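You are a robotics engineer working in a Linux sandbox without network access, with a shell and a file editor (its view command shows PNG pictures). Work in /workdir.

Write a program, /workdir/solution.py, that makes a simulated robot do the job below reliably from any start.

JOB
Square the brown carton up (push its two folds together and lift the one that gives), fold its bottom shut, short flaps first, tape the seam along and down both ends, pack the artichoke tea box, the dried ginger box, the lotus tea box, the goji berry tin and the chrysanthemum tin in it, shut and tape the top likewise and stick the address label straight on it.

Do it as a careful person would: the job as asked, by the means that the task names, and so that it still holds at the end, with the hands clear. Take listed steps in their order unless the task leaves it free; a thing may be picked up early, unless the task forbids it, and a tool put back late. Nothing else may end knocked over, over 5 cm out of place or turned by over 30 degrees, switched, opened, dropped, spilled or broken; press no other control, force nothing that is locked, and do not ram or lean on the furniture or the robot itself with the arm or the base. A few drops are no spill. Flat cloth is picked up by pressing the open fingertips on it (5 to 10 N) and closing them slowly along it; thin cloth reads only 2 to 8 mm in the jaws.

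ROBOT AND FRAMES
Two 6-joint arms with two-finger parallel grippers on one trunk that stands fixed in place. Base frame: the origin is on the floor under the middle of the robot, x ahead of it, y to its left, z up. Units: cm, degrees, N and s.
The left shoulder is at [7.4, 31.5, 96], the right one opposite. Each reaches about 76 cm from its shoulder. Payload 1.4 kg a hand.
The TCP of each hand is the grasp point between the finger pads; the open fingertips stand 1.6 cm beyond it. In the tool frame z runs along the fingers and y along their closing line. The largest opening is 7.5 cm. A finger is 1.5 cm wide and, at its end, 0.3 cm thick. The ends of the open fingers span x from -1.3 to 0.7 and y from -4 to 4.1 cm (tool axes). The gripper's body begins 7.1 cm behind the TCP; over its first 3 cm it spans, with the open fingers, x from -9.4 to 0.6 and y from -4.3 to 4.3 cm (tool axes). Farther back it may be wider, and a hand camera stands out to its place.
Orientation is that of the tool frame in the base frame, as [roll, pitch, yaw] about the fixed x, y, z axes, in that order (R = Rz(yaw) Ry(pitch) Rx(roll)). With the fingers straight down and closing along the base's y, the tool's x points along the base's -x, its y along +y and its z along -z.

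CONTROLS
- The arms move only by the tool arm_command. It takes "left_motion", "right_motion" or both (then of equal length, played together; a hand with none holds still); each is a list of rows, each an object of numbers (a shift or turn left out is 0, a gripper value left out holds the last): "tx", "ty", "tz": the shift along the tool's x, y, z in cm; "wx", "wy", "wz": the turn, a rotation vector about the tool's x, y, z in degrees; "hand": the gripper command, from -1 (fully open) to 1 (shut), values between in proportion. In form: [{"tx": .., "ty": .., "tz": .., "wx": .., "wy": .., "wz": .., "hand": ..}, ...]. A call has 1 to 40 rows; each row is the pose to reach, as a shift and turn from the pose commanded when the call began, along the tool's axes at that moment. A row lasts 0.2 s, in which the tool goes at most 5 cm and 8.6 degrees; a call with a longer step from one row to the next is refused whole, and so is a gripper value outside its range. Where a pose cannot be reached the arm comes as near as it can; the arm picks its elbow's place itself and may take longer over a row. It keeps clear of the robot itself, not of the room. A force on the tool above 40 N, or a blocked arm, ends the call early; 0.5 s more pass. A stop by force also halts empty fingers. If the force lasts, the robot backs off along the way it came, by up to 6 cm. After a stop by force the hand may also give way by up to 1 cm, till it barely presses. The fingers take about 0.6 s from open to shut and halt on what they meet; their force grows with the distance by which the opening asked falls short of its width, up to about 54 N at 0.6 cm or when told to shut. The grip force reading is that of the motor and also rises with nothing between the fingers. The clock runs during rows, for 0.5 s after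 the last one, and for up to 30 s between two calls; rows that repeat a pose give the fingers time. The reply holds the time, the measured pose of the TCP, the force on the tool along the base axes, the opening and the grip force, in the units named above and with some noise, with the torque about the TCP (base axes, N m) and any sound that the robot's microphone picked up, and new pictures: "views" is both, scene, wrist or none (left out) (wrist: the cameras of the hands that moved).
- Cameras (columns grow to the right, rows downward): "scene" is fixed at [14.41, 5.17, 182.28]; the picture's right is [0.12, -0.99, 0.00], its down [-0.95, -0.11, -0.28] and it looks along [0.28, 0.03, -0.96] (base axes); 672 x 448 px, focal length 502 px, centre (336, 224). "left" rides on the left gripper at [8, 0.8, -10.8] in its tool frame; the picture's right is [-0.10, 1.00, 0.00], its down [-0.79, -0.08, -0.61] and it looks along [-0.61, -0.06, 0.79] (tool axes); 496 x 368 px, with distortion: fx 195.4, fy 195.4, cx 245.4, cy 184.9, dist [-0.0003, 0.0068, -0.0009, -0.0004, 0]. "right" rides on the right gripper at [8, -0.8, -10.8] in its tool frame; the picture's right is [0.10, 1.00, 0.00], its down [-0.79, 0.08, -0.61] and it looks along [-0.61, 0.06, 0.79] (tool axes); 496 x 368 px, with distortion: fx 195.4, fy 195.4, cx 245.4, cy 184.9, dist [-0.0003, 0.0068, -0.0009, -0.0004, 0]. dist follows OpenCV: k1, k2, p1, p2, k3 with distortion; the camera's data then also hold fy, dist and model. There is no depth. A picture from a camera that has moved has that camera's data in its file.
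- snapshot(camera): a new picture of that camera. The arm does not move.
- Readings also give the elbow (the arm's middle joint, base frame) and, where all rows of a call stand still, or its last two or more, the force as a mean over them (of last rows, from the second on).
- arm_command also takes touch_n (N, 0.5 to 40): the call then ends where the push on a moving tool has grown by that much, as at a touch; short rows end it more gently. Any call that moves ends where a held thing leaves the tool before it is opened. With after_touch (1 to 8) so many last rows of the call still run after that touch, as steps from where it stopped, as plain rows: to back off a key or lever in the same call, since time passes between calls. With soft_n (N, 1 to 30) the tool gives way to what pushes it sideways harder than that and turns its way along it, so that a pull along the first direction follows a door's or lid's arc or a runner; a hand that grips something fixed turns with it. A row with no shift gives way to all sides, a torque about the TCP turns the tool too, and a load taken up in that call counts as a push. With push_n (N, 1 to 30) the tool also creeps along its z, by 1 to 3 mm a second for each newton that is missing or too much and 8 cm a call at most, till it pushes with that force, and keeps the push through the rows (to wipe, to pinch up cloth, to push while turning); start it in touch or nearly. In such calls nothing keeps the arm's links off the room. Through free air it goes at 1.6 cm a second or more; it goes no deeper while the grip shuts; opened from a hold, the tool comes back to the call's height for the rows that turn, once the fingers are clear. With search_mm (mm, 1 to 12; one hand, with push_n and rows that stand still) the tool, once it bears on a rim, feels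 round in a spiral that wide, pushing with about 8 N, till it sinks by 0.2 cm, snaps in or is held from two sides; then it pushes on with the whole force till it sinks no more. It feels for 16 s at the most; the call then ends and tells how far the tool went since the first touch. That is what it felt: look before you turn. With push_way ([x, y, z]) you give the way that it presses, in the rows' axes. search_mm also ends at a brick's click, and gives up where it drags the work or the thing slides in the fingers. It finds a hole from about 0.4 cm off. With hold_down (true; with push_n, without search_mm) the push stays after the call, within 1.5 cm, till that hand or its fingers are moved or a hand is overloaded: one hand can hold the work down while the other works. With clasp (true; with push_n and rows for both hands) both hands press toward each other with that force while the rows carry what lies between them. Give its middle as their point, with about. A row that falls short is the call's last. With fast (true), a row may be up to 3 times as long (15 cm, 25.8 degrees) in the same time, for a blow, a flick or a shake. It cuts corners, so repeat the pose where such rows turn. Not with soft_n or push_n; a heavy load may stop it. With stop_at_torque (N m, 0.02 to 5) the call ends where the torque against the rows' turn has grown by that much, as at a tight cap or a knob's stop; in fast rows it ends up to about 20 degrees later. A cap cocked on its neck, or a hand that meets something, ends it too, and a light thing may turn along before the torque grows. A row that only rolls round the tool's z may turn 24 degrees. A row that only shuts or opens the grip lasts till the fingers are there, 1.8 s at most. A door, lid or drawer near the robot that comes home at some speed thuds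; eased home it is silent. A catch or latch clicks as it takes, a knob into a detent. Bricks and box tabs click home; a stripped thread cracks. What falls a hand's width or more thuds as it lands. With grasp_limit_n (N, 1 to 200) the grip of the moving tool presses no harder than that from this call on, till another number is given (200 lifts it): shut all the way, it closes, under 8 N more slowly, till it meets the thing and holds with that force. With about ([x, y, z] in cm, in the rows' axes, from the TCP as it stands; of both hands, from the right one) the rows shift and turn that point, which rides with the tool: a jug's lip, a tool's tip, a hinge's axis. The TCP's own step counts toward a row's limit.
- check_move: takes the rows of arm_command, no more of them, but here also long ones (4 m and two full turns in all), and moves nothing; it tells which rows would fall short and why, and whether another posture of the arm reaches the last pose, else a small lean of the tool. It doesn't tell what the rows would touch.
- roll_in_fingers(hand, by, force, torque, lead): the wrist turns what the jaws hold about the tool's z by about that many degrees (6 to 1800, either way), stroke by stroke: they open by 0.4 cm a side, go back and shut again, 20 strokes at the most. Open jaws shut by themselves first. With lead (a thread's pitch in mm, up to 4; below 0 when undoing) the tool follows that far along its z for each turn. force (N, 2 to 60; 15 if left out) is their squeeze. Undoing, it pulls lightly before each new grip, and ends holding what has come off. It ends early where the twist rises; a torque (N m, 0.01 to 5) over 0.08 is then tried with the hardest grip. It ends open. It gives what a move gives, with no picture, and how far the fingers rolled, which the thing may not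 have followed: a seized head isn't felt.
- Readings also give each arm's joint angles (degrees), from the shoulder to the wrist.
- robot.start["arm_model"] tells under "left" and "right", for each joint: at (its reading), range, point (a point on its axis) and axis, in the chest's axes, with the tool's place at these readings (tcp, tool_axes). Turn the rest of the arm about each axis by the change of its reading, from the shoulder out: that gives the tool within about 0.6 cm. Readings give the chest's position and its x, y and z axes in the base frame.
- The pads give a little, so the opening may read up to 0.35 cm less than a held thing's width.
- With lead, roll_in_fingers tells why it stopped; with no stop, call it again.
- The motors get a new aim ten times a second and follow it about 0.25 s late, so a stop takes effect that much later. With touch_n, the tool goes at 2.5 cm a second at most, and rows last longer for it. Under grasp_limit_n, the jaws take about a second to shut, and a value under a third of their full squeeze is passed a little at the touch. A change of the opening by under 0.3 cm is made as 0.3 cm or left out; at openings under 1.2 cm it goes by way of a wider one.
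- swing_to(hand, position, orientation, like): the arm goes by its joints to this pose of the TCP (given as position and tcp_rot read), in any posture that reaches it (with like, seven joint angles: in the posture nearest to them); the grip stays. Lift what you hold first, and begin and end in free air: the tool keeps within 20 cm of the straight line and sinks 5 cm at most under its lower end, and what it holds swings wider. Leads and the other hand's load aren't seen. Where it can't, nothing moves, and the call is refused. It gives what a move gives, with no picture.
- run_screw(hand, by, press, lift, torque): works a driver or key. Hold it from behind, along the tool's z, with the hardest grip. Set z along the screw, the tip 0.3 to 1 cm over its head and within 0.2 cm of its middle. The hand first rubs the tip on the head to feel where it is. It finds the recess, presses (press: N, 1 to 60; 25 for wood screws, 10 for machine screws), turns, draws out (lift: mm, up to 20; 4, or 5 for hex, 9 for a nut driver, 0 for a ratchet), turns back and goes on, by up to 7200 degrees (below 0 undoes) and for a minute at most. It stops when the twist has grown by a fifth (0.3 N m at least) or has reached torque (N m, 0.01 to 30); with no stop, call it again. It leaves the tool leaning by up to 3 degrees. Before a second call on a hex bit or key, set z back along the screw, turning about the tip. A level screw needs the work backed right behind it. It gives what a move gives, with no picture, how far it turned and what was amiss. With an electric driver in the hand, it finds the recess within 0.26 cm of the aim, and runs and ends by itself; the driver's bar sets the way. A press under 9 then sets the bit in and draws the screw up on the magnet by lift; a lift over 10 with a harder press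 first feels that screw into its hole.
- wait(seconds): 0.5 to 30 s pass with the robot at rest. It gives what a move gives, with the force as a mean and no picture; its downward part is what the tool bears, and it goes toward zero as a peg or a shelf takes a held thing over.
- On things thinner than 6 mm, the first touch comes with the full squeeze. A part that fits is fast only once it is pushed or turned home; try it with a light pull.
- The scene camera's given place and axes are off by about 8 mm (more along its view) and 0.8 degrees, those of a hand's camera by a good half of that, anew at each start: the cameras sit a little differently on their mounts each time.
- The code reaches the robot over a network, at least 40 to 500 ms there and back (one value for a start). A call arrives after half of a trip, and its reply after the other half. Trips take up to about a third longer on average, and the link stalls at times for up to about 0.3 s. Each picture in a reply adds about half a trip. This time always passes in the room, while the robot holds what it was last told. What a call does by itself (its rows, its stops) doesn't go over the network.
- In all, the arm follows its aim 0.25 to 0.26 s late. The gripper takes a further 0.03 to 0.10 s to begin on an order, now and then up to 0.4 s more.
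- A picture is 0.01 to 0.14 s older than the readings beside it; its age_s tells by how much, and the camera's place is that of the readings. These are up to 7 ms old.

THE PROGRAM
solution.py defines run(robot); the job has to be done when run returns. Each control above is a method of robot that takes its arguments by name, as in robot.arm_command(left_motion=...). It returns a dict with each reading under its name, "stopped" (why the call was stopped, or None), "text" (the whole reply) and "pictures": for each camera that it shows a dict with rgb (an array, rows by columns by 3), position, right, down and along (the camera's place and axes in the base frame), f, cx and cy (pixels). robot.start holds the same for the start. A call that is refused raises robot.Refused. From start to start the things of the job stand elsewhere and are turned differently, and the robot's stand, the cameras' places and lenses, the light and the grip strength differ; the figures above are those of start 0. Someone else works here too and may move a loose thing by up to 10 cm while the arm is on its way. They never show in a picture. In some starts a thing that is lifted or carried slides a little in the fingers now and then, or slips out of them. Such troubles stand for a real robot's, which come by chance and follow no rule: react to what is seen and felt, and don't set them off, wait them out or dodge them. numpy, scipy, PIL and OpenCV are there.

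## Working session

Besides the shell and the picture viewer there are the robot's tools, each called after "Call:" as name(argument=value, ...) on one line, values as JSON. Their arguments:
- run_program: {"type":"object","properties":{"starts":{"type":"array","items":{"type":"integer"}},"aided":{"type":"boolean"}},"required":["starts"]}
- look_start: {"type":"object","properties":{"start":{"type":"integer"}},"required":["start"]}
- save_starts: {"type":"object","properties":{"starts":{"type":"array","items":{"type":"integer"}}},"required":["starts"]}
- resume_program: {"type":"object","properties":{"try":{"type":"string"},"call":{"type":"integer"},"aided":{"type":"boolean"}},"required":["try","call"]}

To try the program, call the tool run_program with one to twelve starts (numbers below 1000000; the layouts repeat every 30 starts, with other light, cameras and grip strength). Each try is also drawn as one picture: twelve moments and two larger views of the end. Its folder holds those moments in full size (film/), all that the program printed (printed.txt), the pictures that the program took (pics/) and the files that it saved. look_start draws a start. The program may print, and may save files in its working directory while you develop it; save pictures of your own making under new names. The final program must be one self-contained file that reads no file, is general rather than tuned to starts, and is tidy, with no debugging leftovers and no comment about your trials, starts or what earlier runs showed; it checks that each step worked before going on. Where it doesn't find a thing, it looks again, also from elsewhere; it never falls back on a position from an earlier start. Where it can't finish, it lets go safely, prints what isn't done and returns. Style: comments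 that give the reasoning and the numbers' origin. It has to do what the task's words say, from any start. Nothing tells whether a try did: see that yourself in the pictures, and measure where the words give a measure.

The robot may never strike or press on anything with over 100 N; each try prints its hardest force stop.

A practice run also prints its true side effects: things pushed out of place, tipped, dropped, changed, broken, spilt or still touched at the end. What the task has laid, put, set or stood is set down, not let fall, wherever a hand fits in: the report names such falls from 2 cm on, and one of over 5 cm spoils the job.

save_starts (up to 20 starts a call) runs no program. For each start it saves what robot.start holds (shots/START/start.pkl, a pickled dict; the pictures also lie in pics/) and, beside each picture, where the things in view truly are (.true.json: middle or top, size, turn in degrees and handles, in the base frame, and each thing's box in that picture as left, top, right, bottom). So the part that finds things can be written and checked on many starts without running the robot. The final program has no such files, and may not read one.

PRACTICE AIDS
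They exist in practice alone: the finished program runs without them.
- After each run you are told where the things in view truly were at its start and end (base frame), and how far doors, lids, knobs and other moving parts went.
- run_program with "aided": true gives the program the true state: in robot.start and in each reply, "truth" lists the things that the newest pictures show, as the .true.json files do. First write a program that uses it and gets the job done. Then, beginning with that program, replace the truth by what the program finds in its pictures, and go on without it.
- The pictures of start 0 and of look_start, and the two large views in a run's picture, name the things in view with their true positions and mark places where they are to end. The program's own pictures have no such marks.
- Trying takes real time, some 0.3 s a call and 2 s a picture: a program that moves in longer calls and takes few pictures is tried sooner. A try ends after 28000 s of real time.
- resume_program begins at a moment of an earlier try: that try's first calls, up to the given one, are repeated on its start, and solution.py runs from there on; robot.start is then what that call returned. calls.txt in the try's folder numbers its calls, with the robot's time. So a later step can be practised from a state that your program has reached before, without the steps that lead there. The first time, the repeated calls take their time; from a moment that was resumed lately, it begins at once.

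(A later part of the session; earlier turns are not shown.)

```bash
cd /workdir; ls; wc -l src/*.py
```

```text
__pycache__
exp
fk.sh
lg.sh
mk.sh
old
pics
runs
shots
solution.py
src
start0
tmp
   109 src/a_geom.py
   115 src/b_arm.py
   217 src/c_move.py
   149 src/d_things.py
   324 src/e_fit.py
   185 src/e_see.py
    85 src/e_truth.py
   157 src/f_poses.py
   528 src/g_job.py
    43 src/z_dev.py
  1912 total
```

```bash
cd /workdir; cat src/a_geom.py src/b_arm.py
```

```text
import collections
import functools
import itertools
import math
import re

import cv2
import numpy as np
from scipy.spatial import ConvexHull
from scipy.spatial.transform import Rotation

SIDES = ('left', 'right')
X, Y, Z = np.eye(3)


def vec(*v):
    return np.array(v, float)


def norm(v):
    return float(np.linalg.norm(v))


def unit(v):
    return np.asarray(v, float) / norm(v)


def sin(deg):
    return math.sin(math.radians(deg))


def cos(deg):
    return math.cos(math.radians(deg))


def wrap(deg, period=360):
    return (deg + period / 2) % period - period / 2


def heading(v):
    return math.degrees(math.atan2(v[1], v[0]))


def turn(v):
    """Rotation matrix of a rotation vector in degrees."""
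    return cv2.Rodrigues(np.radians(np.asarray(v, float)))[0]


def turn_of(R):
    return np.degrees(Rotation.from_matrix(R).as_rotvec())


def nearest_rotation(M):
    u, _, vt = np.linalg.svd(M)
    return u @ vt


def frame(z, y):
    """Axes with z as given and y as near to the given one as it can be."""
    z = unit(z)
    x = unit(np.cross(y, z))
    return np.column_stack([x, np.cross(z, x), z])


def tool(yaw=0, pitch=0, roll=0, spin=0):
    """Fingers down, then spun about themselves, raised to point ahead (pitch),
    leaned to point to the left (roll) and turned about the vertical (yaw)."""
    return turn(yaw * Z) @ turn(roll * X) @ turn(-pitch * Y) @ frame(-Z, Y) @ turn(spin * Z)


class Pose:
    """A place and its axes; 'a @ b' is b, given in a's axes."""

    def __init__(self, p=(0, 0, 0), R=None):
        self.p = np.array(p, float)
        self.R = np.eye(3) if R is None else R
        self.push = None

    def pushing(self, force, at=None):
        """This pose for a hand that is to push with a force (in the pose's outer axes) at a point of the tool."""
        pose = Pose(self.p, self.R)
        pose.push = (np.asarray(force, float), TIP if at is None else at)
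        return pose

    def __matmul__(self, other):
        if isinstance(other, Pose):
            pose = Pose(self.p + self.R @ other.p, self.R @ other.R)
            pose.push = other.push and (self.R @ other.push[0], other.push[1])
            return pose
        return self.p + np.asarray(other, float) @ self.R.T

    def __add__(self, shift):
        return Pose(self.p + shift, self.R)

    def inv(self):
        return Pose(-self.R.T @ self.p, self.R.T)

    def toward(self, other, share):
        return Pose(self.p + share * (other.p - self.p), self.R @ turn(share * turn_of(self.R.T @ other.R)))

    def gap(self, other):
        return norm(other.p - self.p), norm(turn_of(self.R.T @ other.R))


TIP = vec(0, 0, 1.6)  # the fingertips in the tool frame


def tip_at(point, R):
    return Pose(point - R @ TIP, R)


# ---------------------------------------------------------------- the arms' shape and reach

JOINTS = [0, 1, 3, 4, 5, 6]  # the third of the seven readings belongs to no joint
SQUARE = vec(0, 0, 90, 0, 90, 0)  # the posture with the upper arm upright and the rest pointing ahead
WRIST = vec(-4.45, 0, -16.7)  # where the last two axes cross, in the tool frame (arm model)


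def beads(a, b, radius, count):
    """Balls (x, y, z, radius) in a row."""
    return np.c_[np.linspace(a, b, count), np.full(count, radius)]


def hand_balls(opening):
    """The gripper in its tool frame: two wedge-shaped fingers, the body and the camera on its stalk."""
    balls = [beads((8, 0, -10.8), (9, 0, -12.2), 2, 2), beads((1, 0, -13), (6, 0, -13), 1, 3)]
    for s in (1, -1):
        y = s * opening / 2
        balls += [beads((-0.3, y, 1.1), (-0.3, y + s, -6), 0.8, 5), beads((-1.6, y, -0.8), (-7.6, y + s, -6), 0.8, 5),
                  beads((-8.2, 3.4 * s, -7.8), (-0.7, 3.3 * s, -8.3), 1.6, 4), [(-7.9, 3.4 * s, -7.6, 2.2)]]
    return np.vstack(balls)


class Chain:
    """Kinematics of one arm, from the robot's own arm model. Joint angles come in rows."""

    def __init__(self, start, side):
        model, chest = start['arm_model'][side], np.array(start['chest position'])
        self.zero = np.array(model['at'])[JOINTS]
        self.low, self.high = np.array(model['range'])[JOINTS].T
        self.points = np.array(model['point'])[JOINTS] + chest
        self.axes = np.array([unit(model['axis'][j]) for j in JOINTS])
        self.tcp = Pose(np.array(model['tcp']) + chest, nearest_rotation(np.array(model['tool_axes']).T))
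        self.points, self.axes, self.tcp, self.zero = *self.links(SQUARE), self.pose(SQUARE), SQUARE
        _, shoulder, elbow, bend, _, _ = self.points
        wrist = self.tcp @ WRIST
        self.upper, self.fore, self.stub = norm(elbow - shoulder), norm(bend - elbow), norm(wrist - bend)
        self.straight = math.degrees(math.asin((bend - elbow)[2] / self.fore))
        self.low[2] = self.straight + 10  # the elbow keeps some bend, so that it can still give
        # The links as the scene camera shows them, by the joint that each one follows.
        self.balls = {1: beads(shoulder + 9 * Z, elbow, 4.5, 4),
                      2: beads(elbow + [3, 0, 5], bend, 4, 6),
                      3: beads(wrist + 6 * Z, wrist, 3.6, 2),
                      4: beads(wrist + 3 * X, wrist + 6 * X, 3.4, 2)}

    def frames(self, Q):
        """For each joint, how its link has turned and shifted from the square posture."""
        angles = np.radians(np.atleast_2d(Q) - self.zero)[:, :, None, None]
        R, t, frames = np.eye(3), np.zeros(3), []
        for j, (point, axis) in enumerate(zip(self.points, self.axes)):
            K = np.cross(np.eye(3), axis)
            own = np.eye(3) + np.sin(angles[:, j]) * K + (1 - np.cos(angles[:, j])) * (K @ K)
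            t, R = t + (R @ (point - own @ point)[..., None])[..., 0], R @ own
            frames.append((R, t))
        return frames

    def links(self, q):
        frames = self.frames(q)
        return (np.array([R[0] @ point + t[0] for (R, t), point in zip(frames, self.points)]),
                np.array([R[0] @ axis for (R, _), axis in zip(frames, self.axes)]))

    def poses(self, Q):
        return [Pose(t, R) @ self.tcp for R, t in zip(*self.frames(Q)[-1])]

    def pose(self, q):
        return self.poses(q)[0]

    def solve(self, poses):
        """Joint angles for poses, elbow up. A pose too far away gets a straight elbow."""
        R, wrist = np.array([p.R for p in poses]), np.array([p @ WRIST for p in poses]) - self.points[0]
        base = np.arctan2(wrist[:, 1], wrist[:, 0])
        out = np.c_[np.cos(base), np.sin(base), 0 * base]
        along = R[:, :, 2]
        pitch = np.arctan2(-along[:, 2], (along * out).sum(1))
        sway = np.arcsin(np.clip((along * np.cross(Z, out)).sum(1), -1, 1))
        under = -np.sin(pitch)[:, None] * out - np.cos(pitch)[:, None] * Z
        roll = np.arctan2((np.cross(R[:, :, 0], under) * along).sum(1), (R[:, :, 0] * under).sum(1))
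        shoulder = self.points[1] - self.points[0]
        r = np.hypot(*wrist.T[:2]) - shoulder[0] - self.stub * np.cos(pitch)
        z = wrist[:, 2] - shoulder[2] + self.stub * np.sin(pitch)
        bend = np.arccos(np.clip((r * r + z * z - self.upper ** 2 - self.fore ** 2) / (2 * self.upper * self.fore), -1, 1))
        lean = np.arctan2(r, z) - np.arctan2(self.fore * np.sin(bend), self.upper + self.fore * np.cos(bend))
        elbow = bend + math.radians(self.straight)
        sense = np.sign(self.axes[0, 2])  # the two arms count these three joints as mirror images
        return np.degrees(np.c_[sense * base, lean, elbow, pitch - lean - elbow + np.pi / 2, np.pi / 2 - sense * sway, -sense * roll])

    def margin(self, Q):
        """Degrees left to the nearest joint limit."""
        return np.minimum(Q - self.low, self.high - Q).min(-1)

    def body(self, Q, hand):
        """The arm's balls and those given in the tool frame, as (postures, balls, 4)."""
        frames = self.frames(Q)
        parts = [*self.balls.items(), (5, np.c_[self.tcp @ hand[:, :3], hand[:, 3]])]
        centres = np.concatenate([b[:, :3] @ frames[j][0].transpose(0, 2, 1) + frames[j][1][:, None] for j, b in parts], 1)
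        radii = np.concatenate([b[:, 3] for _, b in parts])
        return np.dstack([centres, np.broadcast_to(radii, centres.shape[:2])])


class Block:
    """A box to keep clear of: its middle's pose and its size."""

    def __init__(self, pose, size):
        self.pose, self.half = pose, np.asarray(size, float) / 2

    def gap(self, balls):
        d = abs(self.pose.inv() @ balls[..., :3]) - self.half
        return (np.linalg.norm(np.maximum(d, 0), axis=-1) + np.minimum(d.max(-1), 0) - balls[..., 3]).min(-1)


def gap_between(a, b):
    """The least gap between two sets of balls, posture by posture."""
    squares = (a[..., :3] ** 2).sum(-1)[:, :, None] + (b[..., :3] ** 2).sum(-1)[:, None] - 2 * a[..., :3] @ b[..., :3].transpose(0, 2, 1)
    return (np.sqrt(np.maximum(squares, 0)) - a[:, :, None, 3] - b[:, None, :, 3]).min((1, 2))
```

```bash
cd /workdir; cat src/c_move.py src/d_things.py
```

```text
# ---------------------------------------------------------------- moving the arms

STIFFNESS = vec(80, 80, 80, 10, 10, 10)  # N m per radian, from how far the tool gives under a known force
ROW_S = 0.2
CLEAR, APART = 3, 7  # gaps kept on the way: to things, and between the arms (the robot itself halts at 5)


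class Trouble(Exception):
    """A step has not worked."""


def other(side):
    return 'right' if side == 'left' else 'left'


class Arms:
    """Moves the arms to poses in the base frame. The joints are soft, so the pose sent (the
    aim) lies beyond the pose wanted (the goal) by what the push and the load will bend them."""

    def __init__(self, robot, obstacles):
        self.robot, self.obstacles, self.reply = robot, obstacles, robot.start
        self.chain = {s: Chain(robot.start, s) for s in SIDES}
        self.fault = {s: np.zeros(6) for s in SIDES}  # what the joints' readings are off by; the cameras find it
        self.read = {s: self.reading(s) for s in SIDES}
        self.goal, self.aim = dict(self.read), dict(self.read)
        self.adrift = set()  # arms whose aim the robot has changed on its own
        self.load = dict.fromkeys(SIDES)  # a weight as an upward force, and its point in the tool frame
        self.held = dict.fromkeys(SIDES, np.zeros((0, 4)))  # balls in the tool frame
        self.dice = np.random.default_rng(0)

    def call(self, control, **args):
        self.reply = getattr(self.robot, control)(**args)
        self.read = {s: self.reading(s) for s in SIDES}
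        trace(self, control, self.reply)  #D
        return self.reply

    def reading(self, side):
        angles = self.reply[side + '_tcp_rot']
        return Pose(self.reply[side + '_position'], Rotation.from_euler('xyz', angles, degrees=True).as_matrix())

    def error(self, side, q):
        return self.fault[side]

    def pose(self, side):
        """Where the tool truly is."""
        chain, q = self.chain[side], np.array(self.reply[side + '_joint angles'])[JOINTS]
        read, true = chain.poses([q, q + self.error(side, q)])
        return true @ read.inv() @ self.read[side]

    def tip(self, side):
        return self.pose(side) @ TIP

    def width(self, side):
        return self.reply[side + '_width']

    def hand(self, side):
        return np.vstack([hand_balls(self.width(side)), self.held[side]])

    def balls(self, side, pose):
        return self.chain[side].body(self.chain[side].solve([pose]), self.hand(side))

    def aims(self, side, goals):
        chain, aims = self.chain[side], []
        for goal, q in zip(goals, chain.solve(goals)):
            pushes = [push for push in (goal.push, self.load[side]) if push]
            if pushes:
                now, (points, axes) = chain.pose(q), chain.links(q)
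                torque = sum(np.cross(axes, (now @ at - points) / 100) @ force for force, at in pushes)
                goal = chain.pose(q + np.degrees(torque / STIFFNESS)) @ now.inv() @ goal
            aims.append(goal)
        return aims

    def move(self, speed=20, spin=40, opening=None, rest=0, **args):
        """Straight lines through the poses given as left= and right= (cm/s, degrees/s), then
        so many rows of rest. Tells whether the arms went all the way."""
        goals = {s: args.pop(s) for s in SIDES if s in args}
        goals = {s: [g] if isinstance(g, Pose) else g for s, g in goals.items()}
        ways = {s: self.aims(s, g) for s, g in goals.items()}
        rows = {s: [self.aim[s]] for s in ways}
        for k in range(max(map(len, ways.values()))):
            legs = {s: (rows[s][-1], way[min(k, len(way) - 1)]) for s, way in ways.items()}
            far, round_ = np.max([a.gap(b) for a, b in legs.values()], axis=0)
            count = max(1, math.ceil(max(far / speed, round_ / spin) / ROW_S - 1e-6))
            for s, (a, b) in legs.items():
                rows[s] += [a.toward(b, (i + 1) / count) for i in range(count)]
        rows = {s: r[1:] + r[-1:] * rest for s, r in rows.items()}
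        for first in range(0, len(next(iter(rows.values()))), 40):
            part = {s: r[first:first + 40] for s, r in rows.items()}
            reply = self.call('arm_command', **{s + '_motion': [self.row(s, p, opening) for p in part[s]] for s in part}, **args)
            self.goal.update({s: goals[s][-1] for s in part})
            self.aim.update({s: part[s][-1] for s in part})
            if reply['stopped'] or 'out of reach' in reply['text']:
                for s in part:
                    self.lose_aim(s, part[s], reply)
                return False
        return True

    def lose_aim(self, side, rows, reply):
        """After a stop the robot aims about where the tool is; after a row out of reach, about at that row."""
        short = re.search(r'out of reach[^\n]*?row (\d+)', reply['text'])
        self.goal[side] = self.pose(side)
        if short and not reply['stopped']:
            self.aim[side] = rows[min(max(int(short[1]) - 2, 0), len(rows) - 1)]
        else:
            self.aim[side] = self.goal[side]
        self.adrift.add(side)

    def row(self, side, pose, opening):
        step = self.aim[side].inv() @ pose
        row = dict(zip(('tx', 'ty', 'tz', 'wx', 'wy', 'wz'), map(float, np.r_[step.p, turn_of(step.R)].round(4))))
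        if opening and side in opening:
            row['hand'] = float(np.clip(1 - 2 * opening[side] / 7.5, -1, 1))
        return row

    def grip(self, side, opening, **args):
        self.move(**{side: self.goal[side]}, opening={side: opening}, rest=2, **args)
        return self.width(side)

    def wait(self, seconds):
        self.call('wait', seconds=seconds)

    def regain_aim(self, side):
        """Rows count from the robot's aim; swing_to sets that outright. Only in free air."""
        aim, = self.aims(side, [self.goal[side]])
        self.adrift.discard(side)
        try:
            self.call('swing_to', hand=side, position=aim.p.tolist(),
                      orientation=Rotation.from_matrix(aim.R).as_euler('xyz', degrees=True).tolist(),
                      like=self.reply[side + '_joint angles'])
            self.aim[side] = aim
        except self.robot.Refused:
            self.aim[side], = self.aims(side, [self.pose(side)])

    def travel(self, opening=None, **goals):
        """Through free air to these poses, round whatever is in the way; both arms at once where they can."""
        for _ in range(3):
            blocks = self.obstacles()
            if len(goals) == 2 and self.together(goals, blocks, opening):
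                return
            order = sorted(goals, key=lambda s: -gap_between(self.balls(s, goals[s]), self.balls(other(s), self.goal[other(s)]))[0])
            if all(self.follow({s: self.route(s, goals[s], blocks, self.balls(other(s), self.goal[other(s)]))}, opening) for s in order):
                return
            for side in list(self.adrift):
                self.move(**{side: self.pose(side) + 2 * Z}, speed=8)
        raise Trouble('an arm cannot get where it has to go')

    def together(self, goals, blocks, opening):
        routes = {s: self.route(s, goals[s], blocks, None) for s in SIDES}
        count = max(rows[-1] for _, rows, _ in routes.values())
        left, right = (self.chain[s].body(resample(*routes[s][:2], count), self.hand(s)) for s in SIDES)
        gaps = gap_between(left, right)
        return gaps.min() > min(APART, gaps[0], gaps[-1]) - 0.5 and self.follow(routes, opening)

    def follow(self, routes, opening):
        count = max(rows[-1] for _, rows, _ in routes.values())
        ways = {s: self.chain[s].poses(resample(Q, rows, count))[1:-1] + [goal] for s, (Q, rows, goal) in routes.items()}
        if not self.move(**ways, speed=24, spin=42, opening=opening):
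            return False
        for side in self.adrift & set(routes):
            self.regain_aim(side)
        return True

    def route(self, side, goal, blocks, other_arm):
        """The way on which the joints turn evenly if that is free, else the best of many ways
        over two points in between. Gives postures, the rows it takes to get to each, and the goal."""
        chain, start = self.chain[side], self.goal[side]
        ends = chain.solve([start, goal])
        best = np.linspace(*ends, 4)
        cost, = self.shortfall(side, best[None], blocks, other_arm)
        for spread in (6, 10, 14, 5, 3):
            if cost <= 0:
                break
            shifts = self.dice.normal(0, spread / 2, (40, 2, 3)) + [0, 0, 0.7 * spread]
            if spread > 5:
                bases = [start.toward(goal, share) for pair in self.dice.uniform(0, 0.35, (40, 2)) for share in (pair[0], 1 - pair[1])]
            else:
                bases, shifts = chain.poses(best[1:3]) * 40, shifts - [0, 0, 0.5 * spread]
            vias = chain.solve([base + shift for base, shift in zip(bases, shifts.reshape(-1, 3))])
            vias = np.clip(vias, chain.low + 4, chain.high - 4).reshape(40, 2, 6)
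            ways = np.concatenate([np.tile(ends[0], (40, 1, 1)), vias, np.tile(ends[1], (40, 1, 1))], 1)
            costs = self.shortfall(side, ways, blocks, other_arm)
            pick = np.argmin(costs + 1e-4 * np.linalg.norm(np.diff(ways, axis=1), axis=2).sum(1))
            if costs[pick] < cost:
                best, cost = ways[pick], costs[pick]
        if cost > 0: note('route', side, 'short by %.1f' % cost)  #D
        Q = np.vstack([np.linspace(a, b, 12, endpoint=False) for a, b in zip(best, best[1:])] + [ends[1:]])
        poses = chain.poses(Q)
        steps = [a.gap(b) for a, b in zip(poses, poses[1:])]
        return Q, np.cumsum([0] + [max(far / 4.2, round_ / 7.6, 1e-6) for far, round_ in steps]), goal

    def shortfall(self, side, ways, blocks, other_arm):
        """By how much each way comes too near to anything. Near its ends it may be as near as they are."""
        shares = np.linspace(0, 1, 9, endpoint=False)[:, None]
        Q = (ways[:, :-1, None] * (1 - shares) + ways[:, 1:, None] * shares).reshape(len(ways), -1, 6)
        Q = np.concatenate([Q, ways[:, -1:]], 1)
        balls = self.chain[side].body(Q.reshape(-1, 6), self.hand(side))[:, 4:]
        gaps = [block.gap(balls) - CLEAR for block in blocks]
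        if other_arm is not None:
            gaps.append(gap_between(balls, other_arm) - APART)
        gaps = np.reshape(gaps, (-1, *Q.shape[:2]))
        places = balls[:, :, :3].mean(1).reshape(*Q.shape[:2], 3)
        wanted = np.minimum(0, np.minimum(*(gaps[..., k, None] + 0.1 * np.linalg.norm(places - places[:, k, None], axis=2) for k in (0, -1))))
        return np.maximum(wanted - 0.4 - gaps, 0).max((0, 2))

    def ease(self, side, poses, blocks, hand):
        """How comfortable poses are: the gap to things in cm, or less if a joint is near its end (8 degrees count 1 cm)."""
        chain = self.chain[side]
        Q = chain.solve(poses)
        balls = chain.body(Q, hand)[:, 4:]
        return np.min([chain.margin(Q) / 8] + [block.gap(balls) for block in blocks], axis=0)


def resample(Q, rows, count):
    at = np.linspace(0, rows[-1], max(2, math.ceil(count) + 1))
    return np.column_stack([np.interp(at, rows, q) for q in Q.T])


# ---------------------------------------------------------------- the things (sizes in cm)

TABLE = 74.0
LONG, WIDE, HIGH, FLAP, CARD = 22.0, 15.0, 10.1, 7.6, 0.35  # the carton: inside length and width, walls, flaps, card
FLAT = 2  # degrees between the walls of the flat carton
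OUT = dict(near=-X, left=Y, far=X, right=-Y)  # its walls, as it stands before the robot
ENDS = dict(upper=1, lower=-1)


def spot(x, y, yaw):
    return Pose([x, y, TABLE], turn(yaw * Z))


def yaw_of(pose):
    return heading(pose.R[:, 0])


def hinge(wall):
    """Where a flap turns, seen from the middle of the rim. The short flaps lie one card lower."""
    return OUT[wall] * (WIDE + CARD) / 2 if wall in ('near', 'far') else OUT[wall] * (LONG + CARD) / 2 - CARD * Z


def on_flap(wall, angle, along, off=0):
    """A point so far along a flap that is folded in by an angle, and so far off its middle plane."""
    return hinge(wall) + along * (Z * cos(angle) - OUT[wall] * sin(angle)) + off * flap_normal(wall, angle)


def flap_normal(wall, angle):
    return OUT[wall] * cos(angle) + Z * sin(angle)


class Carton:
    """The carton as twelve plates. Its own axes: x across, y along the seam, z to the upper end.
    While it lies, that end points at the robot and the far wall is on top."""

    def __init__(self, place, lying=True, shear=FLAT):
        self.place, self.lying, self.shear = place, lying, shear
        self.flaps = {(end, wall): 0.0 for end in ENDS for wall in OUT}

    def copy(self, **changes):
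        twin = Carton(self.place, self.lying, self.shear)
        twin.flaps = dict(self.flaps)
        vars(twin).update(changes)
        return twin

    @property
    def pose(self):
        if self.lying:
            return self.place @ Pose((CARD + WIDE / 2 * sin(self.shear)) * Z, turn(-90 * Y))
        return self.place + (HIGH / 2 + (CARD / 2 if self.flaps['lower', 'near'] else FLAP)) * Z

    @property
    def rim(self):
        return self.pose @ Pose(HIGH / 2 * Z)

    @property
    def floor(self):
        """Under the middle of the wall that it lies on."""
        return self.place @ Pose(WIDE / 2 * cos(self.shear) * Y)

    def set_flaps(self, angle, *walls):
        self.flaps.update({('upper', wall): angle for wall in walls})

    def turn_over(self):
        """Name its parts anew once it lies with the other end toward the robot."""
        mirror = dict(near='far', far='near', left='left', right='right')
        self.flaps = {(end, wall): self.flaps['lower' if end == 'upper' else 'upper', mirror[wall]] for end, wall in self.flaps}
        self.lying = True

    def plates(self):
        """Each wall and flap as a block whose x is its outward normal."""
        slant = vec(sin(self.shear), -cos(self.shear), 0)
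        plates, pose = {}, self.pose
        for wall, out in OUT.items():
            if wall in ('near', 'far'):
                normal, middle, size, width = out, out[0] * slant * WIDE / 2, (CARD, LONG, HIGH), LONG
            else:
                normal, middle, size, width = out[1] * np.cross(Z, slant), out * LONG / 2, (CARD, WIDE, HIGH - 2 * CARD), WIDE - 2 * CARD
            own = pose @ Pose(middle + normal * CARD / 2, np.column_stack([normal, np.cross(Z, normal), Z]))
            plates[wall] = Block(own, size)
            for end, sign in ENDS.items():
                fold = Pose(sign * size[2] / 2 * Z, turn(-sign * self.flaps[end, wall] * Y))
                plates[end, wall] = Block(own @ fold @ Pose(sign * FLAP / 2 * Z), (CARD, width, FLAP))
        return plates

    def points(self):
        """Points all over it, as balls of no size."""
        grid = np.array([(0, a, b) for a in np.linspace(-1, 1, 5) for b in (-1, 1)])
        return np.vstack([np.c_[plate.pose @ (grid * plate.half), np.zeros(len(grid))] for plate in self.plates().values()])


# The tape gun's axes: from the middle of its roller, x away from the handle, y toward the roll, z along the roller.
ROLLER_R, GUN_HALF = 1.25, 2.9
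GUN_BLOCKS = [((-10.5, 5.9, 0), (10.6, 10.6, 5.8)), ((-2.1, 0.9, 0), (6.8, 4.4, 5.8)), ((-23, 3.1, 0), (13, 2.4, 3))]
GUN_BALLS = np.vstack([beads((0, 0, -1.6), (0, 0, 1.6), ROLLER_R, 2), beads((-3, 1, -1.2), (-3, 1, 1.2), 1.7, 2),
                       beads((-17, 3.1, 0), (-28.5, 3.1, 0), 1.6, 5),
                       [(-10.4 + 2.4 * cos(a), 6 + 2.4 * sin(a), 0, 3) for a in range(0, 360, 60)]])
GUN_WEIGHT, GUN_BALANCE = 4.9, vec(-15.5, 3.8, 0)

BOX, TIN = vec(7.8, 4.6, 4.0), vec(5.3, 5.3, 4.0)
GOODS = {'artichoke tea box': BOX, 'dried ginger box': BOX, 'lotus tea box': BOX, 'goji berry tin': TIN, 'chrysanthemum tin': TIN}
BOARD_TOP = TABLE + 0.8  # the goods stand on a cutting board

# The label's axes: from its middle, x along it into the feeder.
LABEL = vec(11.4, 7.6, 0.04)
LABEL_TOP = TABLE + 7.5
FEEDER, FEEDER_PLACE = vec(10.7, 11.9, 7.3), Pose([2.95, 0, -3.85])

# The table's axes start at its near left corner, and the instruction board's under the middle of its foot.
TABLE_OUTLINE = [(0, 0), (0, -84.4), (32.3, -105.2), (59.8, -105.2), (59.8, 0)]
BOARD, BOARD_LEAN = vec(0.3, 42.2, 30.4), Pose(R=turn(29 * Y)) @ Pose(15.2 * Z)

# What to keep clear of, as (pose, size) in each thing's axes. With the table go the ornament on it and the water cooler beside it.
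BLOCKS = {'table': [(Pose([50, -15, 6]), (18, 20, 14)), (Pose([50, 20, 6]), (45, 34, 90))],
          'instruction board': [(BOARD_LEAN, BOARD + 1)],
          'tape gun': [(Pose(middle), size) for middle, size in GUN_BLOCKS],
          'label feeder': [(Pose(-0.4 * X), FEEDER + [1, 0, 0.4])],
          'address label': [(Pose(), LABEL + 0.4 * Z)],
          **{name: [(Pose(), size)] for name, size in GOODS.items()}}
ROBOT = [Block(Pose([4.5, 0, 87]), (24, 84, 5)), Block(Pose([0, 0, 120]), (8, 8, 70))]  # its base plate and camera mast


class World:
    """Where everything was last seen or put."""

    def __init__(self):
        self.carton = None
        self.places = {}  # of the other things, by name
        self.holder = {}  # the hand that holds a thing; its place is then in that tool's frame

    def room(self, without=()):
        """What stands on and around the table, but for the carton."""
        return ROBOT + [Block(place @ pose, size) for name, place in self.places.items()
                        if name not in without and name not in self.holder for pose, size in BLOCKS[name]]

    def table(self):
        return Block(self.places['table'] @ Pose([30, -52, -2]), (60, 104, 4))

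    def obstacles(self):
        if not self.carton:  # nothing is known yet, but nothing on the table is higher than this
            return ROBOT + [Block(Pose([60, 0, TABLE]), (80, 130, 16))]
        return self.room() + [self.table()] + list(self.carton.plates().values())

    def from_edge(self, points):
        """How far points lie inside the table's near edge and its cut right corner."""
        x, y, _ = np.moveaxis(self.places['table'].inv() @ points[..., :3], -1, 0)
        return np.minimum(x, (y + 84) * cos(32) + x * sin(32))
```

```bash
cd /workdir; cat src/e_see.py
```

```text
# ---------------------------------------------------------------- pictures

# Colours as (log red/green, log green/blue) after white balance, and how far they scatter.
WOOD = vec(0.30, 0.37)
COLOURS = dict(green=((-0.36, 0.36), 0.22), pink=((0.36, -0.14), 0.16), red=((1.05, 0.12), (0.5, 0.25)),
               yellow=((0.1, 1.15), (0.12, 0.45)), orange=((0.55, 0.95), (0.22, 0.33)))


def soft(v):
    """A smooth step from 0 to 1 about v = 0."""
    return 0.5 + 0.5 * np.tanh(v)


class View:
    """One picture with, for each material, how much each pixel looks like it."""

    def __init__(self, name, picture, cast=(0, 0)):
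        self.read = Pose(picture['position'], nearest_rotation(np.column_stack([picture[k] for k in ('right', 'down', 'along')])))
        self.f, self.centre = picture['f'], vec(picture['cx'], picture['cy'])
        self.dist = picture.get('dist', np.zeros(5))
        self.rgb = cv2.GaussianBlur(picture['rgb'].astype(np.float32), (0, 0), 0.7) + 6
        log = np.log(cv2.GaussianBlur(self.rgb, (0, 0), 0.8))
        self.light = log.mean(2) - np.percentile(log.mean(2), 97)
        self.chroma = log[..., :2] - log[..., 1:]
        self.name, self.cast, self.maps = name, cast, {}
        self.hidden = np.zeros((math.ceil(log.shape[0] / 6), math.ceil(log.shape[1] / 6)), bool)  # by the arms, in cells of 6 pixels

    def project(self, camera, points):
        """Pixels of points; those behind the camera or far outside the picture go to (-99, -99)."""
        local = camera.inv() @ points
        ahead = local[..., 2:] > 0.55 * np.linalg.norm(local[..., :2], axis=-1, keepdims=True) + 0.5
        flat = local[..., :2] / np.where(ahead, local[..., 2:], 1e3)
        r2 = (flat ** 2).sum(-1, keepdims=True)
        k1, k2, p1, p2, k3 = self.dist
        flat = flat * (1 + r2 * (k1 + r2 * (k2 + r2 * k3)) + 2 * flat @ [[p2], [p1]]) + r2 * vec(p2, p1)
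        return np.where(ahead, flat * self.f + self.centre, -99)

    def inside(self, pixels, margin=3):
        return ((pixels > margin) & (pixels < vec(*self.light.shape[::-1]) - 1 - margin)).all(-1)

    def hide(self, camera, balls, parts):
        rows, columns = np.indices(self.hidden.shape) * 6 + 2.5
        flat = (np.c_[columns.ravel(), rows.ravel()] - self.centre) / self.f
        points = camera @ np.c_[flat * (1 - self.dist[1] * (flat ** 2).sum(1, keepdims=True) ** 2), np.ones(len(flat))]
        hidden = behind_balls(balls, camera.p, points) | np.isfinite(entries(parts, camera.p, points).min(1))
        self.hidden = cv2.dilate(hidden.reshape(self.hidden.shape).astype(np.uint8), np.ones((3, 3))) > 0

    def free(self, pixels):
        cells = np.clip(pixels // 6, 0, np.array(self.hidden.shape[::-1]) - 1).astype(int)
        return ~self.hidden[cells[..., 1], cells[..., 0]]

    def colour_cast(self):
        """From the table, which is most of the brown in front of the robot, and the least yellow of it."""
        pixels = self.project(self.read, np.array([[(x, y, TABLE) for x in range(32, 80)] for y in range(-40, 40)]))
        chroma = sample(self.chroma, pixels)[self.inside(pixels) & (sample(self.light, pixels) > -2)]
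        chroma = chroma[np.linalg.norm(chroma - WOOD, axis=1) < 0.2]
        yellowness = chroma[:, 1] - chroma[:, 0]
        return np.median(chroma[yellowness <= np.percentile(yellowness, 70)], 0) - WOOD

    def map(self, material):
        if material not in self.maps:
            chroma, lit = self.chroma - self.cast, soft((self.light + 2.5) / 0.25)
            if material in ('card', 'wood'):
                yellower = cv2.GaussianBlur(chroma[..., 1] - chroma[..., 0], (0, 0), 1) - (WOOD[1] - WOOD[0])
                like = soft((0.13 - abs(yellower - 0.04)) / 0.03) * soft((chroma.sum(2) - 0.38) / 0.06) * lit
                if material == 'card':  # it is yellower than the table by 0.07, but less so in the light that the table throws back
                    like *= 0.45 + 0.55 * soft((yellower - 0.03) / 0.025)
            elif material == 'white':
                like = soft((0.19 - np.linalg.norm(chroma, axis=2)) / 0.05) * soft((self.light + 0.55) / 0.2)
            elif material in ('dark', 'finger'):
                like = np.maximum(soft((0.42 - np.linalg.norm(chroma, axis=2)) / 0.12) * soft((-0.9 - self.light) / 0.3), 1 - lit)
            else:
                middle, spread = COLOURS[material]
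                like = soft((1.15 - np.linalg.norm((chroma - middle) / spread, axis=2)) / 0.3) * lit
            self.maps[material] = like.astype(np.float32)
        return self.maps[material]


def sample(image, pixels):
    """The picture's values at a table of pixels."""
    return cv2.remap(image, pixels.astype(np.float32), None, cv2.INTER_LINEAR, borderMode=cv2.BORDER_REPLICATE)


class Solid:
    """A convex body in its own axes: the planes of its faces, and its edges with the faces that meet in them."""

    def __init__(self, corners):
        hull = ConvexHull(corners)
        self.planes = np.unique(hull.equations.round(4) + 0.0, axis=0)
        pairs = [(i, k, j) for i, around in enumerate(hull.neighbors) for k, j in enumerate(around)
                 if i < j and hull.equations[i, :3] @ hull.equations[j, :3] < 0.9999]
        self.ends = hull.points[[np.delete(hull.simplices[i], k) for i, k, _ in pairs]]
        self.faces = hull.equations[[[i, j] for i, _, j in pairs]]


@functools.lru_cache(None)
def cuboid(*size):
    return Solid(np.array(list(itertools.product(*[(-s / 2, s / 2) for s in size]))))


def prism(outline, low, high):
    return Solid(np.array([(x, y, z) for x, y in outline for z in (low, high)]))


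def cylinder(radius, low, high):
    return prism([(1.006 * radius * cos(a), 1.006 * radius * sin(a)) for a in range(0, 360, 15)], low, high)


# A solid at a pose. One without a material only hides what lies behind it.
Part = collections.namedtuple('Part', 'solid pose material owner', defaults=[None])


def entries(parts, eye, points):
    """Where the rays from the eye through the points enter each part, as a share of the way (inf: never)."""
    normals = np.vstack([part.solid.planes[:, :3] @ part.pose.R.T for part in parts])
    heights = np.concatenate([part.solid.planes @ np.r_[part.pose.inv() @ eye, 1] for part in parts])
    first = np.cumsum([0] + [len(part.solid.planes) for part in parts[:-1]])
    rates = (points - eye) @ normals.T + 1e-12
    shares = -heights / rates
    enter = np.maximum.reduceat(np.where(rates < 0, shares, -np.inf), first, 1)
    leave = np.minimum.reduceat(np.where(rates > 0, shares, np.inf), first, 1)
    return np.where((enter < leave) & (enter > 0), enter, np.inf)


def behind_balls(balls, eye, points):
    rays, centres = points - eye, balls[:, :3] - eye
    along = rays / np.linalg.norm(rays, axis=1, keepdims=True) @ centres.T
    return (((centres ** 2).sum(1) - along ** 2 < balls[:, 3] ** 2) & (along > 0)).any(1)


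class Outline:
    """Points on the parts' visible contours in one view, about every 6 pixels."""

    def __init__(self, view, camera, parts, everywhere=False):
        eye, rows = camera.p, []
        for k, part in enumerate(parts):
            facing = part.solid.faces @ np.r_[part.pose.inv() @ eye, 1] > 0
            contour = (facing[:, 0] != facing[:, 1]) & bool(part.material)
            ends = part.pose @ part.solid.ends[contour]
            rows.append(np.c_[ends.reshape(-1, 6), part.solid.faces[contour, :, :3].sum(1) @ part.pose.R.T, np.full(len(ends), k)])
        rows = np.vstack(rows)
        counts = np.ceil(np.linalg.norm(rows[:, 3:6] - rows[:, :3], axis=1) / 0.35).astype(int)
        shares = np.concatenate([(np.arange(n) + 0.5) / n for n in counts])[:, None]
        rows = np.repeat(rows, counts, 0)
        points = rows[:, :3] + shares * (rows[:, 3:6] - rows[:, :3])
        pixels = view.project(camera, points)
        steps = np.linalg.norm(view.project(camera, points + (rows[:, 3:6] - rows[:, :3]) / np.repeat(counts, counts)[:, None]) - pixels, axis=1)
        keep = view.inside(pixels) & (np.diff(np.cumsum(np.minimum(steps, 6)) // 6, prepend=0) > 0)
        rows, points, pixels = rows[keep], points[keep], pixels[keep]
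        outward = np.cross(rows[:, 3:6] - rows[:, :3], points - eye)
        outward *= (np.sign((outward * rows[:, 6:9]).sum(1)) / np.linalg.norm(outward, axis=1))[:, None]
        normals = (outward @ camera.R)[:, :2]
        scale = view.f / (camera.inv() @ points)[:, 2] / np.linalg.norm(normals, axis=1)  # pixels per cm
        own = rows[:, 9].astype(int)
        behind = entries(parts, eye, points + outward * (2.5 / scale)[:, None])
        keep = (behind.min(1) > 1 - 0.6 / np.linalg.norm(points - eye, axis=1)) & (entries(parts, eye, points + 0.02 * outward).min(1) > 0.995)
        materials = np.array([str(part.material) for part in parts])
        inner = np.isfinite(behind.min(1)) & (materials[behind.argmin(1)] == materials[own])  # the same material lies behind
        keep &= np.where(materials[own] == 'finger', ~inner, view.free(pixels) | everywhere)
        self.part, self.points, self.pixels, self.outward, self.scale = own[keep], points[keep], pixels[keep], outward[keep], scale[keep]
        self.normals = (normals / np.linalg.norm(normals, axis=1, keepdims=True))[keep]
        self.material, self.inner = materials[self.part], inner[keep]

    def match(self, view, reach):
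        """The four best edges in the picture across each point: their offsets in pixels, and strengths from 0 to 1."""
        steps = np.arange(-reach - 4, reach + 5)
        lines = self.pixels[:, None] + steps[:, None] * self.normals[:, None]
        aside = 1.5 * self.normals[:, None, ::-1] * [1, -1]
        colour = sum(sample(view.rgb, lines + k * aside) for k in (-1, 0, 1))
        change = (colour[:, 5:-3] - colour[:, 3:-5]) / (colour[:, 5:-3] + colour[:, 3:-5] + 60)
        contrast = np.sqrt(change.mean(2) ** 2 + 12 * change.var(2))
        slope = np.linalg.norm(colour[:, 5:-3] - colour[:, 3:-5], axis=2) * np.sqrt(contrast / (abs(change.mean(2)) + 0.3 * contrast + 1e-6))
        like = np.zeros(lines.shape[:2])
        for material in set(self.material):
            like[self.material == material] = sample(view.map(material), lines[self.material == material])
        within, beyond = (like[:, :-8] + like[:, 1:-7] + like[:, 2:-6]) / 3, (like[:, 6:-2] + like[:, 7:-1] + like[:, 8:]) / 3
        strength = contrast ** 2 / (contrast ** 2 + 0.04 ** 2) * np.where(self.inner[:, None], 0.6 * np.maximum(within, beyond), within * (1 - 0.8 * beyond))
        before, here, after = slope[:, :-2], slope[:, 1:-1], slope[:, 2:]
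        free = view.inside(lines[:, 5:-5], 1) & (view.free(lines[:, 5:-5]) | (self.material == 'finger')[:, None])
        strength = strength[:, 1:-1] * ((here >= before) & (here > after) & free)
        offsets = steps[5:-5] + 0.5 * (before - after) / np.minimum(before + after - 2 * here, -1e-6)
        best = np.argsort(-strength, 1)[:, :4]
        return np.clip(np.take_along_axis(offsets, best, 1), -reach, reach), np.take_along_axis(strength, best, 1)
```

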